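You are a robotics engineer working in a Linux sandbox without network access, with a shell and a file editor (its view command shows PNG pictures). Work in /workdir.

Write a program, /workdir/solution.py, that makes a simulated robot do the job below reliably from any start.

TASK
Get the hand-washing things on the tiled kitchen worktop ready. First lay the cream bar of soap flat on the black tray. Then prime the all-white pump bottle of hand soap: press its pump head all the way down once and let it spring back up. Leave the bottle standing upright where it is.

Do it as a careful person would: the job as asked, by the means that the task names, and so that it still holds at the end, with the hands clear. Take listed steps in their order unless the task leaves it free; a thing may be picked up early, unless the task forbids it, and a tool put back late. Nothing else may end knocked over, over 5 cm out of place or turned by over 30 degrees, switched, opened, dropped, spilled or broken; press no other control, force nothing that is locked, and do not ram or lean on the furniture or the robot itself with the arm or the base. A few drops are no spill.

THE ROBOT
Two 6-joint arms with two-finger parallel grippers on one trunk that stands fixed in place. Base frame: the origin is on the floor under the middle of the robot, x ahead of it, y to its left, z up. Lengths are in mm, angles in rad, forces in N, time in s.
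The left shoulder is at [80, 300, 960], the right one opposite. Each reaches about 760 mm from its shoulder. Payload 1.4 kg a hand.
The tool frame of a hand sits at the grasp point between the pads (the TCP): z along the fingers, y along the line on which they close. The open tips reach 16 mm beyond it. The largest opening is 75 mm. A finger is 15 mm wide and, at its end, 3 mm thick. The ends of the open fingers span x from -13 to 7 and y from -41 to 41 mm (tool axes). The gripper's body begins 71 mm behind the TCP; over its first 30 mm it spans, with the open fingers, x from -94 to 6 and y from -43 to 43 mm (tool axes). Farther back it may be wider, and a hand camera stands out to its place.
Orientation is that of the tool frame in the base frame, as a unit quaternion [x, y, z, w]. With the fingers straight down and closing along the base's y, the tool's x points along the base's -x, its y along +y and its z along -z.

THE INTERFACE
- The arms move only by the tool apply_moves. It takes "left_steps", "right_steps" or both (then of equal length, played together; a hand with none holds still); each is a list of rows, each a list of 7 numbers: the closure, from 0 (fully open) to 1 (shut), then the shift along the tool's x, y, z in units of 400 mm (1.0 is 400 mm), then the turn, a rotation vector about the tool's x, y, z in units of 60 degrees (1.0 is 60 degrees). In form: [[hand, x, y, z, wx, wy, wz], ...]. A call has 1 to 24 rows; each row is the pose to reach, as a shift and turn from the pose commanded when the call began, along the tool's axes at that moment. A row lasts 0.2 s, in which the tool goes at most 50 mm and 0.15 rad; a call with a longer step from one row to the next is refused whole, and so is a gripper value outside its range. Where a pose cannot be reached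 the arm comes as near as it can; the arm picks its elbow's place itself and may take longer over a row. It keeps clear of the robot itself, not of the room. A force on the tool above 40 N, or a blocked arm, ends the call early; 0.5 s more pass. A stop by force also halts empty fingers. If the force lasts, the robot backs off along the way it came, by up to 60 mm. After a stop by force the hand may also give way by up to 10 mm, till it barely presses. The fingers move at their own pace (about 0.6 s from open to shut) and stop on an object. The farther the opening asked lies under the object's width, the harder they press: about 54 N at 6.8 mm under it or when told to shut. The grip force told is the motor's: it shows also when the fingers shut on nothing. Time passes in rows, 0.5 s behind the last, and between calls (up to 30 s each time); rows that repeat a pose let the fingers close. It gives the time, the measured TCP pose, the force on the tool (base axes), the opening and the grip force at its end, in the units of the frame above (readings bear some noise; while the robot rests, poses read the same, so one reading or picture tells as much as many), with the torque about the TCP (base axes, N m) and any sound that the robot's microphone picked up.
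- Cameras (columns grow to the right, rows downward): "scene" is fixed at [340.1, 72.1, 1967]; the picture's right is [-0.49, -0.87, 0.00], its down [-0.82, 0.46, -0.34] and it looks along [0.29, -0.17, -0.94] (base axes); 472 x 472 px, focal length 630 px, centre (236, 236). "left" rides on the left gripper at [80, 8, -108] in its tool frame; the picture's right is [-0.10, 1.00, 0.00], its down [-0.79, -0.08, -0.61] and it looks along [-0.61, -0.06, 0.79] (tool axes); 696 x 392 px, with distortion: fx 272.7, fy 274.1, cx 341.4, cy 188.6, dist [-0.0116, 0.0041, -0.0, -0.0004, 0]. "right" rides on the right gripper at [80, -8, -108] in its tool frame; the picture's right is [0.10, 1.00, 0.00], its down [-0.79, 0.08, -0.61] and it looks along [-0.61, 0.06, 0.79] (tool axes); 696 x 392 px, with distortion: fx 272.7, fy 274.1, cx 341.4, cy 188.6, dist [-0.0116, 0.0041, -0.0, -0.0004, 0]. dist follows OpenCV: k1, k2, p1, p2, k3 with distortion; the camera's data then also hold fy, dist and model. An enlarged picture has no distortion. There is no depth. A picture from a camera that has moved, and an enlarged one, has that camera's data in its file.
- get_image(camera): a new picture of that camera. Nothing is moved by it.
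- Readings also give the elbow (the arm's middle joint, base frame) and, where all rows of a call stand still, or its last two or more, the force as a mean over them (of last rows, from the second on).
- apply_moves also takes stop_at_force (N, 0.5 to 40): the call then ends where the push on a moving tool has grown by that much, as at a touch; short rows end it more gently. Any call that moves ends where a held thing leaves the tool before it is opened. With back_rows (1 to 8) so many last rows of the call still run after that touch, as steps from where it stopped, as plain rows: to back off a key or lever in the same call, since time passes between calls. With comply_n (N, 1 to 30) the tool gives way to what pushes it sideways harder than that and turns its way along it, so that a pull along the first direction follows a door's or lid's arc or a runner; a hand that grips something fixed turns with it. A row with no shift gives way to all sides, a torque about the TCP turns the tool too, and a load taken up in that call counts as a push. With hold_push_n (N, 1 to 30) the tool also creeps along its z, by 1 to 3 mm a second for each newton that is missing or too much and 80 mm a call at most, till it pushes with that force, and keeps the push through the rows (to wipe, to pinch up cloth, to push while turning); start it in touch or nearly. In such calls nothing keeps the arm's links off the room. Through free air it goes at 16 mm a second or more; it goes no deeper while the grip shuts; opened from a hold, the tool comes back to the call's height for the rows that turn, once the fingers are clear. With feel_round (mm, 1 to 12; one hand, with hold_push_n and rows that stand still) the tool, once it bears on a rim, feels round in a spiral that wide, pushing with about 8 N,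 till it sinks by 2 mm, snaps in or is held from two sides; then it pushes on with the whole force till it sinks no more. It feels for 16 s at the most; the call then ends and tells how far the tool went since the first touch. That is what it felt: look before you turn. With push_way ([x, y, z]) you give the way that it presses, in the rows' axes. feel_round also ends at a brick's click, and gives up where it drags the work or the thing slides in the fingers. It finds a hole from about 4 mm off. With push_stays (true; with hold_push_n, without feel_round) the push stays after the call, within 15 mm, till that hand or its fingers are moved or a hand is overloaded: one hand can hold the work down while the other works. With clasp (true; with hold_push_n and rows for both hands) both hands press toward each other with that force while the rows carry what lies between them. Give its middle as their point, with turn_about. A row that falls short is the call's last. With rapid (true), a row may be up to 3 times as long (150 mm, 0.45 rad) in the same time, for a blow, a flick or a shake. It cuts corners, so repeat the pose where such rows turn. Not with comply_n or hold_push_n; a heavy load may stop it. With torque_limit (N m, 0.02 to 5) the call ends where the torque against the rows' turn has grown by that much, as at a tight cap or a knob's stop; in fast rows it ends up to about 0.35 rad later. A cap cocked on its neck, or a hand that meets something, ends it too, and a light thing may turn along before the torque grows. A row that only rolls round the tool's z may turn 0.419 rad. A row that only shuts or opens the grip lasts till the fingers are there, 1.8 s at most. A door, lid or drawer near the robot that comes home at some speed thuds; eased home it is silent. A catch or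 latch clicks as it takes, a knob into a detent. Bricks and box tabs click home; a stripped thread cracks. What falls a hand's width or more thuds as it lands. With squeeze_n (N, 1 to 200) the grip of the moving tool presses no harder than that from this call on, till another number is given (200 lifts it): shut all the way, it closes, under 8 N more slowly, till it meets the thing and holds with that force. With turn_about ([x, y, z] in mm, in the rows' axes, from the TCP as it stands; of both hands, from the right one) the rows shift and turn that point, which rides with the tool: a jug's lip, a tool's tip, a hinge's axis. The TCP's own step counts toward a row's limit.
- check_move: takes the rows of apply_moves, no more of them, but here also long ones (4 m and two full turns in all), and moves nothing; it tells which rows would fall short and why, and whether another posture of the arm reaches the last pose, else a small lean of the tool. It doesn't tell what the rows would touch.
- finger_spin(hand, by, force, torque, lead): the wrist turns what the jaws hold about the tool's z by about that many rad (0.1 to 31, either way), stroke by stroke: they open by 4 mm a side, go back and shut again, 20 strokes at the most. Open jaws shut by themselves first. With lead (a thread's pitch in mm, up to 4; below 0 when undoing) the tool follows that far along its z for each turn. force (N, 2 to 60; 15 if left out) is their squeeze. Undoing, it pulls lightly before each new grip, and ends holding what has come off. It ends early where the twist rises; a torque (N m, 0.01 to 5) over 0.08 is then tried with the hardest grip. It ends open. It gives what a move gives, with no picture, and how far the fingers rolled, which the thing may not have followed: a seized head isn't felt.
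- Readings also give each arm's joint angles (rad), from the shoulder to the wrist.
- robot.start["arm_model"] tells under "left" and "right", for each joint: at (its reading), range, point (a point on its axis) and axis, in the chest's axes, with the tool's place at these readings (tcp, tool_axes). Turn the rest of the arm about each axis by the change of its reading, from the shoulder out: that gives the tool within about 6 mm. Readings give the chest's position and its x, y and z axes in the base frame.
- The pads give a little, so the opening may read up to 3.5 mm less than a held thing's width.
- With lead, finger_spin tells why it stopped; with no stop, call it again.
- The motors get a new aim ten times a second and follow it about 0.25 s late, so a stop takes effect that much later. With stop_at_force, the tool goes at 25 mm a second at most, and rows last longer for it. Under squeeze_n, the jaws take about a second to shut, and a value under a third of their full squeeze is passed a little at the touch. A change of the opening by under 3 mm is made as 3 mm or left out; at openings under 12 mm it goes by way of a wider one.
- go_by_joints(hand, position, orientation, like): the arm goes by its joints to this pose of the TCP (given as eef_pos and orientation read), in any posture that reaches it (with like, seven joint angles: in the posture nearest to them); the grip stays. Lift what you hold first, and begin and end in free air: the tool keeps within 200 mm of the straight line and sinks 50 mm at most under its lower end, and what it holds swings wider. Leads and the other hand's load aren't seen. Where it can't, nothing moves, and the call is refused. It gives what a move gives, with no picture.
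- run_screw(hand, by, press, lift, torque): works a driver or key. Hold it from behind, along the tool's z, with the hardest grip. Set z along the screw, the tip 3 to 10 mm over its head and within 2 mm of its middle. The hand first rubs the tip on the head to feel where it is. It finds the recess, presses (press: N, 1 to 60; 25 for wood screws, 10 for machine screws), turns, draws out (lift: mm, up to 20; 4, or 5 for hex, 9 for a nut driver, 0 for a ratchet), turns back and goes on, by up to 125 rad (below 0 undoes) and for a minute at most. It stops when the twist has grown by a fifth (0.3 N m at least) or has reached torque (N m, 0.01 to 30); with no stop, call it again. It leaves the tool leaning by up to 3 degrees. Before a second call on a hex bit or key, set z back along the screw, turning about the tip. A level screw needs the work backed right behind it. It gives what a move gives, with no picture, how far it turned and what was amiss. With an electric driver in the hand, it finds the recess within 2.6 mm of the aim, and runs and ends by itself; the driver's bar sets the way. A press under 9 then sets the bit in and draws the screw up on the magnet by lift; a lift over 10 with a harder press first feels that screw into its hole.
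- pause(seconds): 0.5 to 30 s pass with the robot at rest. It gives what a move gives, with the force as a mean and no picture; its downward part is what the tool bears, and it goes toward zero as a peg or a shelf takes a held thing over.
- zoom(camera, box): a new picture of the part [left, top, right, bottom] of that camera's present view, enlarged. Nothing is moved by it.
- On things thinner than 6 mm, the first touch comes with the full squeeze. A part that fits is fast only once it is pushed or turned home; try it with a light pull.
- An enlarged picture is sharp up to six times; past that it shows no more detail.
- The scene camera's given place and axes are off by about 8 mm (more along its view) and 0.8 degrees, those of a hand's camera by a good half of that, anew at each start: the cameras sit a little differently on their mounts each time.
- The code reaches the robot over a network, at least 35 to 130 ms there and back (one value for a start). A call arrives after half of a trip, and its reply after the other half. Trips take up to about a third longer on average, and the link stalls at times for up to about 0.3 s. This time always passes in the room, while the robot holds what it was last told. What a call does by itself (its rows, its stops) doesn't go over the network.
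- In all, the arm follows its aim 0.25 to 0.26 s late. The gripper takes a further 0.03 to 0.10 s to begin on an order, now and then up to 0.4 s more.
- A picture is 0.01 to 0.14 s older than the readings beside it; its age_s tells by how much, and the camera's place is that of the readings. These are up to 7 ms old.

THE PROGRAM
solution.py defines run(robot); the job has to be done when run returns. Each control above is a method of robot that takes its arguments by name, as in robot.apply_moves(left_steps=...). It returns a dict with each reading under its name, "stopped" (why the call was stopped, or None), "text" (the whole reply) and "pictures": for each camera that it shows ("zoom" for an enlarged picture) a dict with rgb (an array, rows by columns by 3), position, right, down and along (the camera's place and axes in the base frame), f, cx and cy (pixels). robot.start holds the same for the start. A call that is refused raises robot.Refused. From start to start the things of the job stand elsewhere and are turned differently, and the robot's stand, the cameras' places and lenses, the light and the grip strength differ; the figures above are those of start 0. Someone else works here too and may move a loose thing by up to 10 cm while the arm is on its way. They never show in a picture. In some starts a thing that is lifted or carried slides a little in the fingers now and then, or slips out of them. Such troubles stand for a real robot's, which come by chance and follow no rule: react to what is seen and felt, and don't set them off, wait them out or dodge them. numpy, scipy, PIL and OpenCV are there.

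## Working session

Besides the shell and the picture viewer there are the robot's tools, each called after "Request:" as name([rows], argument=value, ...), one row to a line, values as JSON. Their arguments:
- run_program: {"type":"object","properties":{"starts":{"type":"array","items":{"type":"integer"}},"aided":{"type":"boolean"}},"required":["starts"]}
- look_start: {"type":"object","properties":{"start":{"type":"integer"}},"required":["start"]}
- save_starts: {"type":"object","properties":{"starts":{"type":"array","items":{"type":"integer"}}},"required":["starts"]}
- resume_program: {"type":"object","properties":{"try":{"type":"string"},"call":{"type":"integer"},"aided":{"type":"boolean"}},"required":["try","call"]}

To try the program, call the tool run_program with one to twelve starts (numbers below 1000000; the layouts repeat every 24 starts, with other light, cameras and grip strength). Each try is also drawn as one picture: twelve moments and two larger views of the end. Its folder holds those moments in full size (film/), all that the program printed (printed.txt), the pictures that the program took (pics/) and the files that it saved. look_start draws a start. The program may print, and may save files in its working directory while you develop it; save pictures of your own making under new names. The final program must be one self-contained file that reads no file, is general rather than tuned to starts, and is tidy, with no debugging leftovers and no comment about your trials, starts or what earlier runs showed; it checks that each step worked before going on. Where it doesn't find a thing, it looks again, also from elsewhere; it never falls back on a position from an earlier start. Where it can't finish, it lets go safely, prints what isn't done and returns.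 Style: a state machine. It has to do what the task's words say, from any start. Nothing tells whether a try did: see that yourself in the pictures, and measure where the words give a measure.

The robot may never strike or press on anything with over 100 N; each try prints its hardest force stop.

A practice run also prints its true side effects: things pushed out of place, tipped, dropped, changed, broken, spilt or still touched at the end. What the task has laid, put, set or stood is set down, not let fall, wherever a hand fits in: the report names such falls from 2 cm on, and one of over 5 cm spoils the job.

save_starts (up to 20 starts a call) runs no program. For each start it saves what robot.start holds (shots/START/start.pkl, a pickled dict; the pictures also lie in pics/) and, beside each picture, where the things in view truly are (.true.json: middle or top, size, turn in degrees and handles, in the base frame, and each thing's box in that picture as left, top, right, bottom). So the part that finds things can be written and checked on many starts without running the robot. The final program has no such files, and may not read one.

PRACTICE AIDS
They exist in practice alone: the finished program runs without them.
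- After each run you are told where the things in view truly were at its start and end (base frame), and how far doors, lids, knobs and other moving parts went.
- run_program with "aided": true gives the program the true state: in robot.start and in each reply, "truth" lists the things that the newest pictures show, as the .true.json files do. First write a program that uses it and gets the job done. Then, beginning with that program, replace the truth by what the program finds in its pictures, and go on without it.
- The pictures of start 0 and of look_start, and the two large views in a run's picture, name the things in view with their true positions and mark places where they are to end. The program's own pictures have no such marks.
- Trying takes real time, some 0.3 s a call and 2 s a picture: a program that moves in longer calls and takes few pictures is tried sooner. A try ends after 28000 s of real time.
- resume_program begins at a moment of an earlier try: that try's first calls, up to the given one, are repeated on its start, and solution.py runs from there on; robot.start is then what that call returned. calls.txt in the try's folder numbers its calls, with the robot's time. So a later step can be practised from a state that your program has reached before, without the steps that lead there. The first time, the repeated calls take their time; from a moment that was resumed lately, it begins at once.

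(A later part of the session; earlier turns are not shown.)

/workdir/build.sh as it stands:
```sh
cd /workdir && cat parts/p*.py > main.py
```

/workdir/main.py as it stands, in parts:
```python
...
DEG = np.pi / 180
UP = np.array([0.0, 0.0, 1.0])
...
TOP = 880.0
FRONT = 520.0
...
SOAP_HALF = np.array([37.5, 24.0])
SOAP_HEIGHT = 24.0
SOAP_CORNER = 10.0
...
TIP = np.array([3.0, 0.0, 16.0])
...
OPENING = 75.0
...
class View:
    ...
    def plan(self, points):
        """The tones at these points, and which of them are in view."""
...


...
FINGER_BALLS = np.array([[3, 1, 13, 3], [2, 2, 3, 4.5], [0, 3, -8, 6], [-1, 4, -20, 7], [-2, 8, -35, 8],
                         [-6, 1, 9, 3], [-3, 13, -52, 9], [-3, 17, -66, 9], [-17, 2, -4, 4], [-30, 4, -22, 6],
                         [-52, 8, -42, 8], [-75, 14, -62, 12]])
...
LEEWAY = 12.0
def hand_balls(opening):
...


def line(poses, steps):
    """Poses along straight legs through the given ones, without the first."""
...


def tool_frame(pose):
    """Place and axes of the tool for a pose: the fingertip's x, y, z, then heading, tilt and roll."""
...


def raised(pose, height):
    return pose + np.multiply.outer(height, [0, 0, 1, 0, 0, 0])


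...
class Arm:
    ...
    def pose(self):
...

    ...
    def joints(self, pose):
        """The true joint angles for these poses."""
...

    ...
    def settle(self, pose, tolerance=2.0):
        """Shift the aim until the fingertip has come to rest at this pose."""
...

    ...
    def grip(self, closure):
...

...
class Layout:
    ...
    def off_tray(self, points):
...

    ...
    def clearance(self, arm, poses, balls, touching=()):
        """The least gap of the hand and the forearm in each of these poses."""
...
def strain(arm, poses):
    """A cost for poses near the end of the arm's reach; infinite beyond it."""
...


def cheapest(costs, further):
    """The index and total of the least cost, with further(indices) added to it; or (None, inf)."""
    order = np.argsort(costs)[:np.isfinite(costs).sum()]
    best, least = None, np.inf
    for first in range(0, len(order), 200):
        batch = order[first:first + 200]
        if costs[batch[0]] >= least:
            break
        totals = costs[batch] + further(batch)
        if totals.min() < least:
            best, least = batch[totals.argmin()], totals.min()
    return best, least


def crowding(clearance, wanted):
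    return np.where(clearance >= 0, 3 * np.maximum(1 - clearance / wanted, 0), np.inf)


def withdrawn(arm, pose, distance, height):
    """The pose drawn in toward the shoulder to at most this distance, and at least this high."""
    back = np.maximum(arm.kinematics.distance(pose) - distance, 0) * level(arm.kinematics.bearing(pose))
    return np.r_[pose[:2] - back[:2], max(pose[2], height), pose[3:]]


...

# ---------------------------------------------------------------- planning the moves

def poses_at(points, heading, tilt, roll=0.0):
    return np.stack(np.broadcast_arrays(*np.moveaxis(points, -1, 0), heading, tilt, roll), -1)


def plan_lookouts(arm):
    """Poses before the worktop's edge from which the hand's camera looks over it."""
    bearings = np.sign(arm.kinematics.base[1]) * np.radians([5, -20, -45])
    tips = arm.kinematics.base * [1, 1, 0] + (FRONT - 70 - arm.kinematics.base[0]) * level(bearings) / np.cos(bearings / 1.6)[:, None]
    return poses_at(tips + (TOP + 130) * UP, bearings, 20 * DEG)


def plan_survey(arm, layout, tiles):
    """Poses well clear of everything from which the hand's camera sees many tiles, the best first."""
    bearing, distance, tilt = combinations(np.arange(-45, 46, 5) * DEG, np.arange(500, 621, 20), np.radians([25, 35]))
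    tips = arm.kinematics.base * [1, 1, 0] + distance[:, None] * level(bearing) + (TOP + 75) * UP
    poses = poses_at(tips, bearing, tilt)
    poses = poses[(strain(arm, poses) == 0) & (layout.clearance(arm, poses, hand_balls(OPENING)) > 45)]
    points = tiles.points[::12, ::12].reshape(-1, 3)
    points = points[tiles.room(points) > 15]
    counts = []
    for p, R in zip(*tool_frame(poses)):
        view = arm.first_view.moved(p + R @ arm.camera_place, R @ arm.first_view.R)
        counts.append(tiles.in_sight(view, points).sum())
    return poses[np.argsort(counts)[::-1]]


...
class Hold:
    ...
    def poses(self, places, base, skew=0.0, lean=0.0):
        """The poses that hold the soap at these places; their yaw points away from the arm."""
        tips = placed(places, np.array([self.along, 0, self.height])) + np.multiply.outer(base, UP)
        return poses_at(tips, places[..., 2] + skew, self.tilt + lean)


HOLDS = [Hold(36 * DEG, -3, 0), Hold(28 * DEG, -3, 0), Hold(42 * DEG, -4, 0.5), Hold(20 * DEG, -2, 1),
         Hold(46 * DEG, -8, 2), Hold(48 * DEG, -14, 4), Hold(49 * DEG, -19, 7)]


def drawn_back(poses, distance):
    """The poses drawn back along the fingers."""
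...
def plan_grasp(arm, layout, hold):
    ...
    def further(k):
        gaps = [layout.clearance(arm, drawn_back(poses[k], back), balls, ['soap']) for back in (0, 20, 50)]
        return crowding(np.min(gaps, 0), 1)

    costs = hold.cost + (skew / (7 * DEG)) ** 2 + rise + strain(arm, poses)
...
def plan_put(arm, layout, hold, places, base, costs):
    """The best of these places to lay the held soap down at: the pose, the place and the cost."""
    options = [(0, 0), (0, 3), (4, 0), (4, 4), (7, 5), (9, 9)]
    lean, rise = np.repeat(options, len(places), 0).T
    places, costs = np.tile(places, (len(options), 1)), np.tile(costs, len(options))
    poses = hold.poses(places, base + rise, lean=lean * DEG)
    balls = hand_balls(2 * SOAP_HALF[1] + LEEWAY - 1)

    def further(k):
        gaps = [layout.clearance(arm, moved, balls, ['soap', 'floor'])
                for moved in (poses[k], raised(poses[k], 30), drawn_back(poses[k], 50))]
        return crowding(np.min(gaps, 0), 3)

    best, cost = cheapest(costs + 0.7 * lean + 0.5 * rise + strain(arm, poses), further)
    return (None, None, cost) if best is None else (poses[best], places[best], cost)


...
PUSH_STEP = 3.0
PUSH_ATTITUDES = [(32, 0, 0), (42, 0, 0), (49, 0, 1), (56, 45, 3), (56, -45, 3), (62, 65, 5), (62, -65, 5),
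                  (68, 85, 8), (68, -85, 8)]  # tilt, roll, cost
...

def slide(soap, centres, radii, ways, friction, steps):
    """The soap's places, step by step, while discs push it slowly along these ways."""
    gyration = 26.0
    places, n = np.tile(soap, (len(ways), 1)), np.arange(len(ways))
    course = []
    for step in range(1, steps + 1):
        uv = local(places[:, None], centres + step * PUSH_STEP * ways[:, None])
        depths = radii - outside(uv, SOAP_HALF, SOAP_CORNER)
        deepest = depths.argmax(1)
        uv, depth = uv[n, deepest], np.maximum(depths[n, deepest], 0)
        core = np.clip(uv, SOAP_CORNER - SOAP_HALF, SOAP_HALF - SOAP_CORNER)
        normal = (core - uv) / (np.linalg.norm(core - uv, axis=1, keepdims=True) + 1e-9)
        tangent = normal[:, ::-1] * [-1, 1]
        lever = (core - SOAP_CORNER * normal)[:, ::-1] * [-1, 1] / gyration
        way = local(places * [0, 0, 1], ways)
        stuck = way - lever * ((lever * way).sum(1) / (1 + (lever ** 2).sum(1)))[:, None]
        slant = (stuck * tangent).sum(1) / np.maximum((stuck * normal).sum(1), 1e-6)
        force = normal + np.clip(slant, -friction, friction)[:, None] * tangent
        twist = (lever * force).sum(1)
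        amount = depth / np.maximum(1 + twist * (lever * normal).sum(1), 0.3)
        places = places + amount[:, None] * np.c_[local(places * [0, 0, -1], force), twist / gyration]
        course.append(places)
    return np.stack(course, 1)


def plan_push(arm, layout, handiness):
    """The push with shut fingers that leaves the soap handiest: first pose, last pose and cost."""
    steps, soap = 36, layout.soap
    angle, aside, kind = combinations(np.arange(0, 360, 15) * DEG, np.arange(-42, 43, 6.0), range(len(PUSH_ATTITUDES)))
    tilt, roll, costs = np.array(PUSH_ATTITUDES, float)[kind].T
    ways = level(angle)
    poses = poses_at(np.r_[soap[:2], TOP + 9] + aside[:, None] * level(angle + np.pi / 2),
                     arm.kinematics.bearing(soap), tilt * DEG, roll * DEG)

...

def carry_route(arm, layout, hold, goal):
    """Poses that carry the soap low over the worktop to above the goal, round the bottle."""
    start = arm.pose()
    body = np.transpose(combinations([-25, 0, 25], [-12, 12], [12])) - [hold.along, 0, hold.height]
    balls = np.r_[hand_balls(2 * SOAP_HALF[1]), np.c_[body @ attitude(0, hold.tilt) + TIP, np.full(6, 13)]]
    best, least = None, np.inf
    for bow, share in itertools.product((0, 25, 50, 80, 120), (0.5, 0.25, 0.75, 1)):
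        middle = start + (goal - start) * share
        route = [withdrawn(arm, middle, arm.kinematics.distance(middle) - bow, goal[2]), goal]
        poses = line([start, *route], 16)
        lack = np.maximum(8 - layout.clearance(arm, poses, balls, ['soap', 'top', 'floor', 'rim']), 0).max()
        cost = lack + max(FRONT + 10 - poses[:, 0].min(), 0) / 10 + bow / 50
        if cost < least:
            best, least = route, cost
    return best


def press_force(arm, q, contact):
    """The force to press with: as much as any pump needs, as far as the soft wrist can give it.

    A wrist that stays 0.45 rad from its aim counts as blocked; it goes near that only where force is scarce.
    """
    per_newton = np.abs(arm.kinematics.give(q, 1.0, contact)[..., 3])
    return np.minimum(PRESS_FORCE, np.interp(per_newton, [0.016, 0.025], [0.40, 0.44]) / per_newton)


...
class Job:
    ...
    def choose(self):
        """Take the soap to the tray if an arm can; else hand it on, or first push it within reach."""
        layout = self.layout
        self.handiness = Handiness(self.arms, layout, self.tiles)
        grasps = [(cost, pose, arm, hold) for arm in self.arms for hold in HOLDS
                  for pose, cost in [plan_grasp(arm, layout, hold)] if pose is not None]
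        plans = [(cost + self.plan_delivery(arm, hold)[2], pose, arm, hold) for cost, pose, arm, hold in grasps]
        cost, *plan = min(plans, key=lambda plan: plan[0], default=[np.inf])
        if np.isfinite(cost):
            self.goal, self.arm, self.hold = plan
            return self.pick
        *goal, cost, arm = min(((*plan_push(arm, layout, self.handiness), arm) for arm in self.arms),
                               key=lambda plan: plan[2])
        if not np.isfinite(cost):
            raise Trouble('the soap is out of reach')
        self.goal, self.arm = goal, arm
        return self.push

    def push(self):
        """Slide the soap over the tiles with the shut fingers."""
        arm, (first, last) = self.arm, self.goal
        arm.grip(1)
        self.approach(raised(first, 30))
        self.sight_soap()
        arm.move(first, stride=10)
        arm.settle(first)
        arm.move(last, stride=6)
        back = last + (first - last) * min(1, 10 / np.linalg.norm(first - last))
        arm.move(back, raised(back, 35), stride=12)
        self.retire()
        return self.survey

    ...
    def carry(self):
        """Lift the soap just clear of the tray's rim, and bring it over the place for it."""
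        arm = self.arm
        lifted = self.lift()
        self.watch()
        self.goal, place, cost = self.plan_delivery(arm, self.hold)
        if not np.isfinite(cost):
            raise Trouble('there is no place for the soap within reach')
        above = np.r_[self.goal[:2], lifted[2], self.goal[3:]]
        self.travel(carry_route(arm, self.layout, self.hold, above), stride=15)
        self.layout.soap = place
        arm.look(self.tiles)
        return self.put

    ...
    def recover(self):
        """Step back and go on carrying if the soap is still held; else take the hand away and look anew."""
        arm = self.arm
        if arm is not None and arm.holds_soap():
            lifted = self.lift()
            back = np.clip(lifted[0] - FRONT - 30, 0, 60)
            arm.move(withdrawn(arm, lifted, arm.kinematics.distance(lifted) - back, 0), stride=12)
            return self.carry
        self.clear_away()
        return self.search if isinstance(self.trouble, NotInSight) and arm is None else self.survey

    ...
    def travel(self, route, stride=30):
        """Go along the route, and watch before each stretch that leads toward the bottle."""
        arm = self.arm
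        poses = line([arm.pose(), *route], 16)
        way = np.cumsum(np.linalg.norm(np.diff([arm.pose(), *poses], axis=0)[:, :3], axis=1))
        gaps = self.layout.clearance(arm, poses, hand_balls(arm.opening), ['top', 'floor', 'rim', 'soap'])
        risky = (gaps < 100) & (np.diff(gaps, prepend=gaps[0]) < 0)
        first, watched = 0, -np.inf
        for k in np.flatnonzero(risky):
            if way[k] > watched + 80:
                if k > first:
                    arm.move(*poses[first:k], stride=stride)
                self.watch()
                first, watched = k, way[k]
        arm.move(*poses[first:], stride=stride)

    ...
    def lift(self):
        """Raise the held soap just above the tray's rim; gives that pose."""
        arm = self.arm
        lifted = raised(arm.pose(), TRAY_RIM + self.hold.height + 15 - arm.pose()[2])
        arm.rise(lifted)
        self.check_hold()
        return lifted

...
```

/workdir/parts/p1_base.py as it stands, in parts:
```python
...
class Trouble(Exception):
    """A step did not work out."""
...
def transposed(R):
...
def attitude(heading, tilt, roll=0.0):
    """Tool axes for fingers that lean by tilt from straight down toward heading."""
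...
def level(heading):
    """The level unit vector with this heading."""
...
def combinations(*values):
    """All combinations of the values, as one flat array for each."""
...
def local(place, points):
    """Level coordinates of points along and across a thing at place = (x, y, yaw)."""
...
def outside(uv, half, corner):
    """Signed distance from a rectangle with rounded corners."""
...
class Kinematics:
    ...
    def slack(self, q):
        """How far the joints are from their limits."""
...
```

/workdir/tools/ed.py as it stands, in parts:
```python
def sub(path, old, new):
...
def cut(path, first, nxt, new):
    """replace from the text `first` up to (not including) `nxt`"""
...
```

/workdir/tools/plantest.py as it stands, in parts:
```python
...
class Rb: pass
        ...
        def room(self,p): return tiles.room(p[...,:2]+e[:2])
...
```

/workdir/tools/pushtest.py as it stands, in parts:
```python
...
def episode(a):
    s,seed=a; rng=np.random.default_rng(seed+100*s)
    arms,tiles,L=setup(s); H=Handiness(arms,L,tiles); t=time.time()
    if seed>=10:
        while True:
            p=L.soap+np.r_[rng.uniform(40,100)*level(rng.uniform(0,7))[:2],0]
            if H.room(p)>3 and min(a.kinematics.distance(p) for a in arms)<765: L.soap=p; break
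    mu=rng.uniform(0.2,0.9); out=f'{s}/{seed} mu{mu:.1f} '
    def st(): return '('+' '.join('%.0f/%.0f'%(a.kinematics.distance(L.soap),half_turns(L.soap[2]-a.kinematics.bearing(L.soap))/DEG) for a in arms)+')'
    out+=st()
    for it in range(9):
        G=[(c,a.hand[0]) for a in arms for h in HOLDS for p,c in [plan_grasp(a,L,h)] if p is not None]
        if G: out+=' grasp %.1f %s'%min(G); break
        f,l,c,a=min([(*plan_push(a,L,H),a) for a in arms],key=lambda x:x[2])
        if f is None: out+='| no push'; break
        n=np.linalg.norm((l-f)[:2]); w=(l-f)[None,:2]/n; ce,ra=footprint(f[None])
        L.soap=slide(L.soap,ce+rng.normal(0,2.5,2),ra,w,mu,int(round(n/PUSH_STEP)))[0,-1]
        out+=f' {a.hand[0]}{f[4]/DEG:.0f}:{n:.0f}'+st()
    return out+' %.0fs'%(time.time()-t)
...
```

View /workdir/runs/038_start9/film.png

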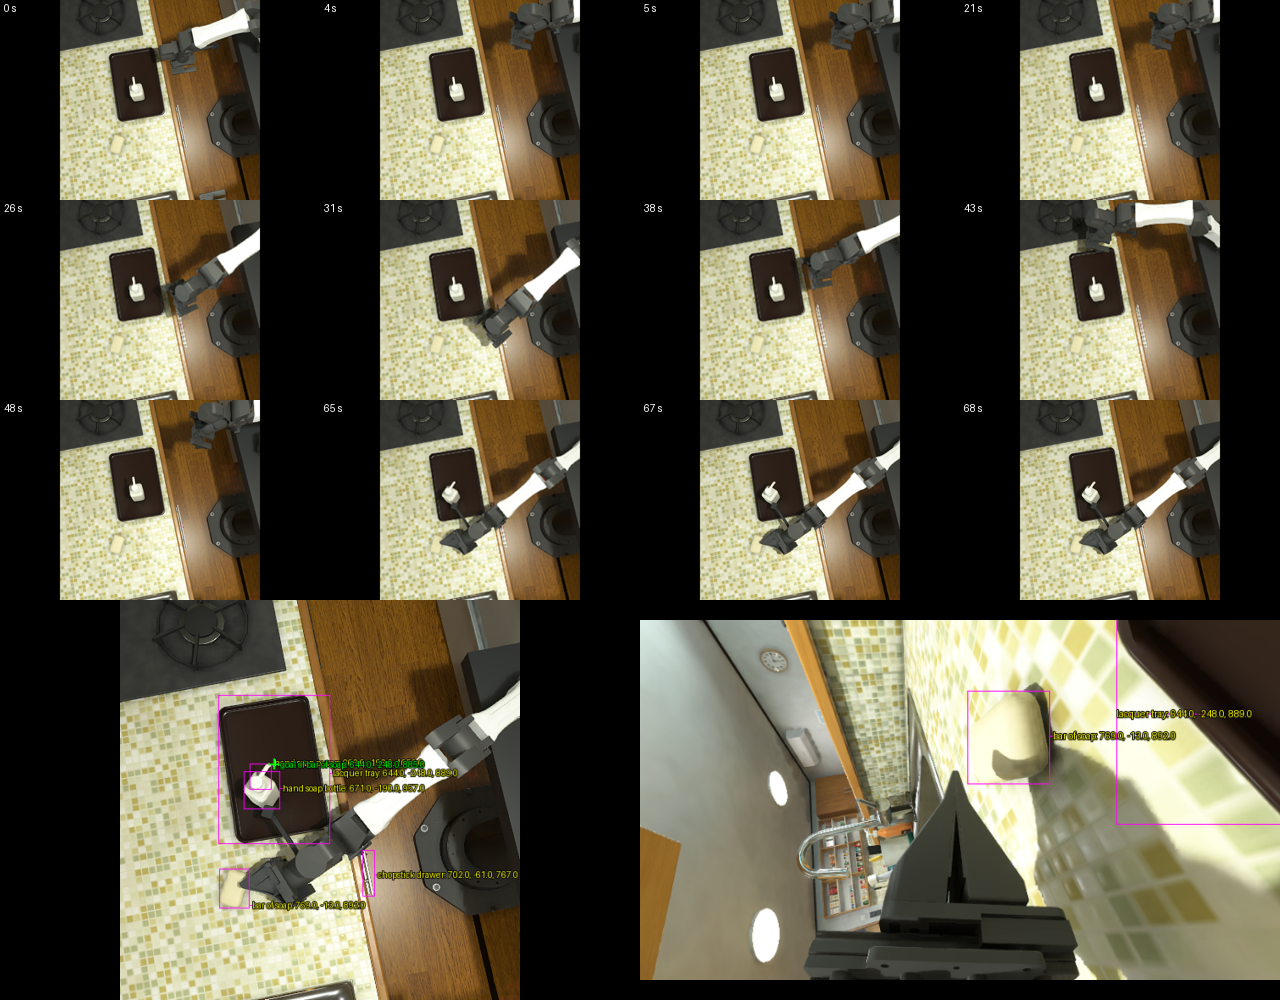

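```bash
cd /workdir/tools && cat > e1.py <<'E'
from ed import *
cut(5,"def cheapest(costs, further):","def crowding",'''def cheapest(costs, further, batch=100):
    """The index and total of the least cost, with further(indices) added to it; or (None, inf)."""
    order = np.argsort(costs)[:np.isfinite(costs).sum()]
    best, least = None, np.inf
    for first in range(0, len(order), batch):
        indices = order[first:first + batch]
        if costs[indices[0]] >= least:
            break
        totals = costs[indices] + further(indices)
        if totals.min() < least:
            best, least = indices[totals.argmin()], totals.min()
    return best, least


''')
cut(5,"def withdrawn(arm, pose","# ---------------------------------------------------------------- planning",'''LOW_THINGS = ['top', 'floor', 'rim', 'soap']
SWINGS = np.radians([0, -4, 4])
DISTANCES = np.arange(780, 399, -20)


def withdrawn(arm, poses, distance, swing=0.0):
    """The poses drawn in toward the shoulder to at most this distance, and swung round it."""
    bearing = arm.kinematics.bearing(poses) + swing
    points = np.minimum(arm.kinematics.distance(poses), distance)[..., None] * level(bearing)
    return poses_at(points + arm.kinematics.base * [1, 1, 0] + poses[..., :3] * UP,
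                    poses[..., 3] + swing, poses[..., 4], poses[..., 5])


def way_out(arm, layout, poses, balls):
    """The gap to the bottle in the best lane by which the hand can be drawn in from each of these poses."""
    lanes = withdrawn(arm, poses[:, None, None], DISTANCES, SWINGS[:, None])
    return layout.clearance(arm, lanes, balls, LOW_THINGS).min(-1).max(-1)


def find_route(arm, layout, goal, hold=None):
    """Poses that lead the hand to the goal round the bottle; with the soap, low and over the worktop."""
    start, balls = arm.pose(), hand_balls(arm.opening) if hold is None else hold.balls(arm.opening)
    distance, rise, first, last = combinations(DISTANCES, [0] if hold else [0, 25, 60, 120], SWINGS, SWINGS)
    legs = [withdrawn(arm, raised(end, rise), limit, swing) for end, limit, swing in
            ((start, np.inf, first), (start, distance, first), (goal, distance, last), (goal, np.inf, last))]
    routes = np.stack(np.broadcast_arrays(start, *legs, goal), 1)
    least_gap = min(layout.clearance(arm, np.array([start, goal]), balls, LOW_THINGS).min(), 0) - 1

    def further(k):
        poses = np.array([line(route, 14) for route in routes[k]])
        apart = np.min([np.linalg.norm(poses[..., :3] - end[:3], axis=-1) for end in (start, goal)], 0)
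        beside = layout.clearance(arm, poses, balls, LOW_THINGS)
        gaps = beside if hold else layout.clearance(arm, poses, balls)
        costs = np.maximum(np.minimum(0.5 * apart, 15 if hold else 30) - gaps, 0).max(1)
        if hold:
            costs += np.clip(np.minimum(FRONT - poses[..., 0], layout.off_tray(poses) + 10), 0, 30).max(1)
        stretched = (arm.kinematics.slack(arm.joints(poses)) < 0) & (apart > 20)
        return np.where((beside < least_gap).any(1), np.inf, costs + 30 * stretched.any(1))

    best, _ = cheapest(np.linalg.norm(np.diff(routes[..., :3], axis=1), axis=-1).sum(1) / 100, further, 40)
    if best is None:
        raise Trouble(f'there is no way for the {arm.hand} arm')
    return routes[best, 1:]


''')
cut(5,"def poses_at(","def plan_lookouts","")
sub(4,"def raised(pose, height):",'''def poses_at(points, heading, tilt, roll=0.0):
    return np.stack(np.broadcast_arrays(*np.moveaxis(points, -1, 0), heading, tilt, roll), -1)


def raised(pose, height):''')
cut(5,"def plan_lookouts","def plan_survey",'''def plan_lookouts(arm):
    """Poses before the worktop's edge from which the hand's camera looks over it."""
    base = arm.kinematics.base
    bearings = np.sign(base[1]) * np.radians([5, -20, -45])
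    return poses_at(np.r_[base[:2], TOP + 130] + [[390], [400], [440]] * level(bearings), bearings, 20 * DEG)


''')
sub(5,'''        return poses_at(tips, places[..., 2] + skew, self.tilt + lean)
''','''        return poses_at(tips, places[..., 2] + skew, self.tilt + lean)

    def balls(self, opening):
        """The hand with the soap in it."""
        soap = np.transpose(combinations([-25, 0, 25], [-12, 12], [12])) - [self.along, 0, self.height]
        return np.r_[hand_balls(opening), np.c_[soap @ attitude(0, self.tilt) + TIP, np.full(6, 13)]]
''')
sub(5,'''        return crowding(np.min(gaps, 0), 1)
''','''        lane = way_out(arm, layout, raised(poses[k], 30), hold.balls(OPENING))
        return crowding(np.min(gaps, 0), 1) + crowding(lane, 8)
''')
sub(5,'''    balls = hand_balls(2 * SOAP_HALF[1] + LEEWAY - 1)

    def further(k):
        gaps = [layout.clearance(arm, moved, balls, ['soap', 'floor'])
                for moved in (poses[k], raised(poses[k], 30), drawn_back(poses[k], 50))]
        return crowding(np.min(gaps, 0), 3)

    best, cost = cheapest(costs + 0.7 * lean + 0.5 * rise + strain(arm, poses), further)
''','''    opening = 2 * SOAP_HALF[1] + LEEWAY - 1

    def further(k):
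        gaps = [layout.clearance(arm, moved, hand_balls(opening), ['soap', 'floor'])
                for moved in (poses[k], raised(poses[k], 30), drawn_back(poses[k], 50))]
        costs = crowding(np.min(gaps, 0), 3)
        free = np.isfinite(costs)
        costs[free] += crowding(way_out(arm, layout, raised(poses[k][free], 30), hold.balls(opening)), 8)
        return costs

    best, cost = cheapest(costs + 0.7 * lean + 0.5 * rise + strain(arm, raised(poses, 10)), further)
''')
cut(5,"def carry_route","def press_force","")
cut(5,"PUSH_ATTITUDES = [","def slide",'''PUSHES = {  # for each opening: tilt, roll and cost; an open hand pushes with its lower finger
    0.0: [(32, 0, 0), (42, 0, 0), (49, 0, 1), (56, 45, 3), (56, -45, 3), (62, 65, 5), (62, -65, 5)],
    OPENING: [(72, 90, 8), (72, -90, 8), (82, 90, 11), (82, -90, 11)]}


def footprint(poses, opening):
    """The fingers as discs at the soap's height: centres and radii."""
    p, R = tool_frame(poses)
    balls = hand_balls(opening)[np.r_[0:6, 8, len(FINGER_BALLS) + np.r_[0:6, 8]]]
    centres = p[..., None, :] + balls[:, :3] @ transposed(R)
    over = np.maximum(np.abs(centres[..., 2] - TOP - SOAP_HEIGHT / 2) - 3, 0)
    square = (balls[:, 3] + 9) ** 2 - over ** 2
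    return centres[..., :2], np.where(square > 0, np.sqrt(np.abs(square)) - 9, -1000)


''')
cut(5,"def plan_push","def press_force",'''def push_starts(arm, soap, opening):
    """Poses from which the fingers can push the soap: the poses, the ways they push and their costs."""
    angle, aside, kind = combinations(np.arange(0, 360, 15) * DEG, np.arange(-42, 43, 6.0), range(len(PUSHES[opening])))
    tilt, roll, costs = (np.array(PUSHES[opening]) * [DEG, DEG, 1])[kind].T
    ways, heading = level(angle), arm.kinematics.bearing(soap)
    across = attitude(heading, tilt, roll)[..., 1]
    tips = np.r_[soap[:2], TOP + 10] + aside[:, None] * level(angle + np.pi / 2)
    poses = poses_at(tips + across * np.sign(across[:, 2:]) * opening / 2, heading, tilt, roll)
    centres, radii = footprint(poses, opening)
    backs = np.arange(90, -20, -2.0)
    touches = np.array([(outside(local(soap, centres - back * ways[:, None, :2]), SOAP_HALF, SOAP_CORNER)
                         - radii).min(1) < 9 for back in backs])
    poses[:, :3] -= (backs[touches.argmax(0)] + 2)[:, None] * ways
    usable = touches.any(0) & np.isfinite(strain(arm, raised(poses, 15)))
    return poses[usable], ways[usable], costs[usable]


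def plan_push(arm, layout, handiness, opening):
    """The push that leaves the soap handiest, whatever the friction: first pose, last pose and cost."""
    steps, soap = 36, layout.soap
    poses, ways, costs = push_starts(arm, soap, opening)
    if not len(poses):
        return None, None, np.inf
    lengths = PUSH_STEP * np.arange(1, steps + 1)
    ends = poses[:, None] + lengths[:, None] * np.c_[ways, 0 * ways][:, None]
    costs = (costs[:, None] + 0.06 * lengths + np.maximum.accumulate(strain(arm, raised(ends, 15)), 1)) / 2
    centres, radii = footprint(poses, opening)
    least_room = min(handiness.room(soap) - 1, 10)
    trials = [(0.2, 3), (0.2, -3), (0.6, 3), (0.6, -3)]
    for friction, miss in trials:
        course = slide(soap, centres + miss * ways[:, None, 1::-1] * [-1, 1], radii, ways[:, :2], friction, steps)
        cramped = np.maximum.accumulate(np.maximum(least_room - handiness.room(course), 0), 1)
        idle = np.maximum(18 - np.linalg.norm((course - soap) * [1, 1, 40], axis=-1), 0)
        costs = costs + (handiness(course, handiness.arms) + 10 * cramped + 3 * idle) / len(trials)

    def further(k):
        first, last, balls = poses[k // steps], ends.reshape(-1, 6)[k], hand_balls(opening)
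        gaps = [layout.clearance(arm, first + (last - first) * share, balls, ['soap'] if share else [])
                for share in (0, 0.25, 0.5, 0.75, 1)]
        costs = crowding(np.min(gaps, 0), 3)
        free = np.isfinite(costs)
        for end in first, last:
            costs[free] += crowding(way_out(arm, layout, raised(end[free], 30), balls), 8)
        return costs

    best, cost = cheapest(costs.ravel(), further)
    return (None, None, cost) if best is None else (poses[best // steps], ends.reshape(-1, 6)[best], cost)


''')
sub(6,'''        *goal, cost, arm = min(((*plan_push(arm, layout, self.handiness), arm) for arm in self.arms),
                               key=lambda plan: plan[2])
        if not np.isfinite(cost):
            raise Trouble('the soap is out of reach')
        self.goal, self.arm = goal, arm
''','''        plans = [(*plan_push(arm, layout, self.handiness, opening), arm, opening)
                 for arm in self.arms for opening in PUSHES]
        first, last, cost, arm, opening = min(plans, key=lambda plan: plan[2])
        if not np.isfinite(cost):
            raise Trouble('the soap is out of reach')
        self.goal, self.arm = (first, last), arm
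        arm.grip(1 - opening / OPENING)
''')
sub(6,'''        """Slide the soap over the tiles with the shut fingers."""
        arm, (first, last) = self.arm, self.goal
        arm.grip(1)
''','''        """Slide the soap over the tiles with the fingertips."""
        arm, (first, last) = self.arm, self.goal
''')
sub(6,"self.travel(carry_route(arm, self.layout, self.hold, above), stride=15)","self.travel(find_route(arm, self.layout, above, self.hold), stride=15)")
sub(6,"withdrawn(arm, lifted, arm.kinematics.distance(lifted) - back, 0)","withdrawn(arm, lifted, arm.kinematics.distance(lifted) - back)")
sub(6,"['top', 'floor', 'rim', 'soap'])","LOW_THINGS)")
sub(6,"        arm.rise(lifted)\n","        arm.rise(lifted)\n        arm.settle(lifted, 4)\n")
sub('pushtest.py',"f,l,c,a=min([(*plan_push(a,L,H),a) for a in arms],key=lambda x:x[2])","f,l,c,a,op=min([(*plan_push(a,L,H,op),a,op) for a in arms for op in PUSHES],key=lambda x:x[2])")
sub('pushtest.py',"footprint(f[None])","footprint(f[None],op)")
sub('plantest.py',"f,l,c,a=min([(*plan_push(a,L,H),a) for a in arms],key=lambda x:x[2])","f,l,c,a,op=min([(*plan_push(a,L,H,op),a,op) for a in arms for op in PUSHES],key=lambda x:x[2])")
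sub('plantest.py',"footprint(f[None])","footprint(f[None],op)")
E
python3 e1.py; cd ..; sh build.sh; cd tools; python3 pushtest.py "[(s,k) for s in (9,14,8) for k in range(4)]"
```

```text
9/0 mu0.2 (775/86 765/40) r72:36(785/-75 771/60) r72:36(797/-54 781/82) r72:3(797/-54 781/82) r72:3(797/-54 781/82) r72:3(797/-54 781/82) r72:3(797/-54 781/82) r72:3(797/-54 781/82) r72:3(797/-54 781/82) r72:3(797/-54 781/82) 20s
9/1 mu0.7 (775/86 765/40) r72:36(785/-70 769/65) r72:33(803/-50 782/86) r72:3(803/-50 782/86) r72:3(803/-50 782/86) r72:3(803/-50 782/86) r72:3(803/-50 782/86) r72:3(803/-50 782/86) r72:3(803/-50 782/86) r72:3(803/-50 782/86) 19s
9/2 mu0.3 (775/86 765/40) r72:36(787/-71 772/63) r72:36(799/-50 782/86) r72:3(799/-50 782/86) r72:3(799/-50 782/86) r72:3(799/-50 782/86) r72:3(799/-50 782/86) r72:3(799/-50 782/86) r72:3(799/-50 782/86) r72:3(799/-50 782/86) 19s
9/3 mu0.3 (775/86 765/40) r72:36(787/-69 772/66) r72:33(796/-52 779/83) r72:3(796/-52 779/83) r72:3(796/-52 779/83) r72:3(796/-52 779/83) r72:3(796/-52 779/83) r72:3(796/-52 779/83) r72:3(796/-52 779/83) r72:3(796/-52 779/83) 21s
14/0 mu0.5 (730/84 815/39) l72:48(727/-65 801/69) l72:78(723/-28 778/-75) l62:36(720/-6 769/-53) l62:36(717/-5 789/-52) l72:63(704/7 750/-42) l62:108(679/-6 801/-53) grasp 6.2 l 23s
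14/1 mu0.7 (730/84 815/39) l72:48(726/-59 799/75) l72:72(719/-0 772/-47) l72:39(710/16 751/-33) l62:57(704/-9 752/-57) l62:75(682/-10 784/-57) grasp 8.1 l 21s
14/2 mu0.5 (730/84 815/39) l72:48(727/-62 801/72) l72:78(727/-46 790/88) l72:63(722/2 772/-45) l72:33(717/11 754/-38) l56:33(721/-2 765/-49) l62:30(720/-14 776/-61) l62:36(713/12 760/-36) l62:39(707/-12 765/-60) l62:90(687/-11 806/-58) 36s
14/3 mu0.5 (730/84 815/39) l72:48(727/-62 800/72) l72:78(722/-15 774/-62) l62:36(718/13 763/-34) l62:36(713/-15 773/-62) l62:78(700/11 809/-35) l62:108(672/-11 725/-62) grasp 5.2 l 22s
8/0 mu0.4 (721/-84 851/52) l72:108(710/-55 777/78) l62:84(696/-11 723/-61) r72:108(635/-33 735/-84) grasp 2.7 l 11s
8/1 mu0.3 (721/-84 851/52) l72:108(700/-70 773/62) l62:87(677/-0 734/-50) grasp 5.4 l 7s
8/2 mu0.9 (721/-84 851/52) l72:108(711/-50 776/82) l62:63(703/-3 749/-52) l62:108(676/-12 799/-59) grasp 6.3 l 11s
8/3 mu0.6 (721/-84 851/52) l72:108(711/-52 777/81) l62:66(703/0 750/-48) l62:108(669/9 792/-38) grasp 4.3 l 11s
```

```bash
cd /workdir && ls && wc -l parts/*.py && cat build.sh && cat tools/sol_dev.py && ls tools
```

```text
__pycache__
build.sh
dev.py
kin.py
main.py
parts
pics
reg.py
runs
shots
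solution.py
start0
tools
view
xp.py
  213 parts/p1_base.py
  324 parts/p2_vision.py
  127 parts/p3_tiles.py
  239 parts/p4_arm.py
  398 parts/p5_plan.py
  468 parts/p6_job.py
 1769 total
cd /workdir && cat parts/p*.py > main.py
import sys
sys.path.insert(0,'/workdir')
import dev
def run(robot):
    dev.run(robot)
a_.py
after.py
blk.py
blk2.py
cal.py
data.py
e1.py
e_.py
ed.py
exp_press.py
ffit.py
fitjoint.py
fric.py
ftest.py
lay.py
layouts.pkl
lg.py
mont.py
off.py
ov.py
plantest.py
presstest.py
pumpset.pkl
pumpset.py
pumptest.py
pumpview.py
pushtest.py
puttest.py
pv.py
regtest.py
sag.py
soap.npy
soaptest.py
sol_dev.py
sp.py
summ.py
t1.py
vtest.py
```

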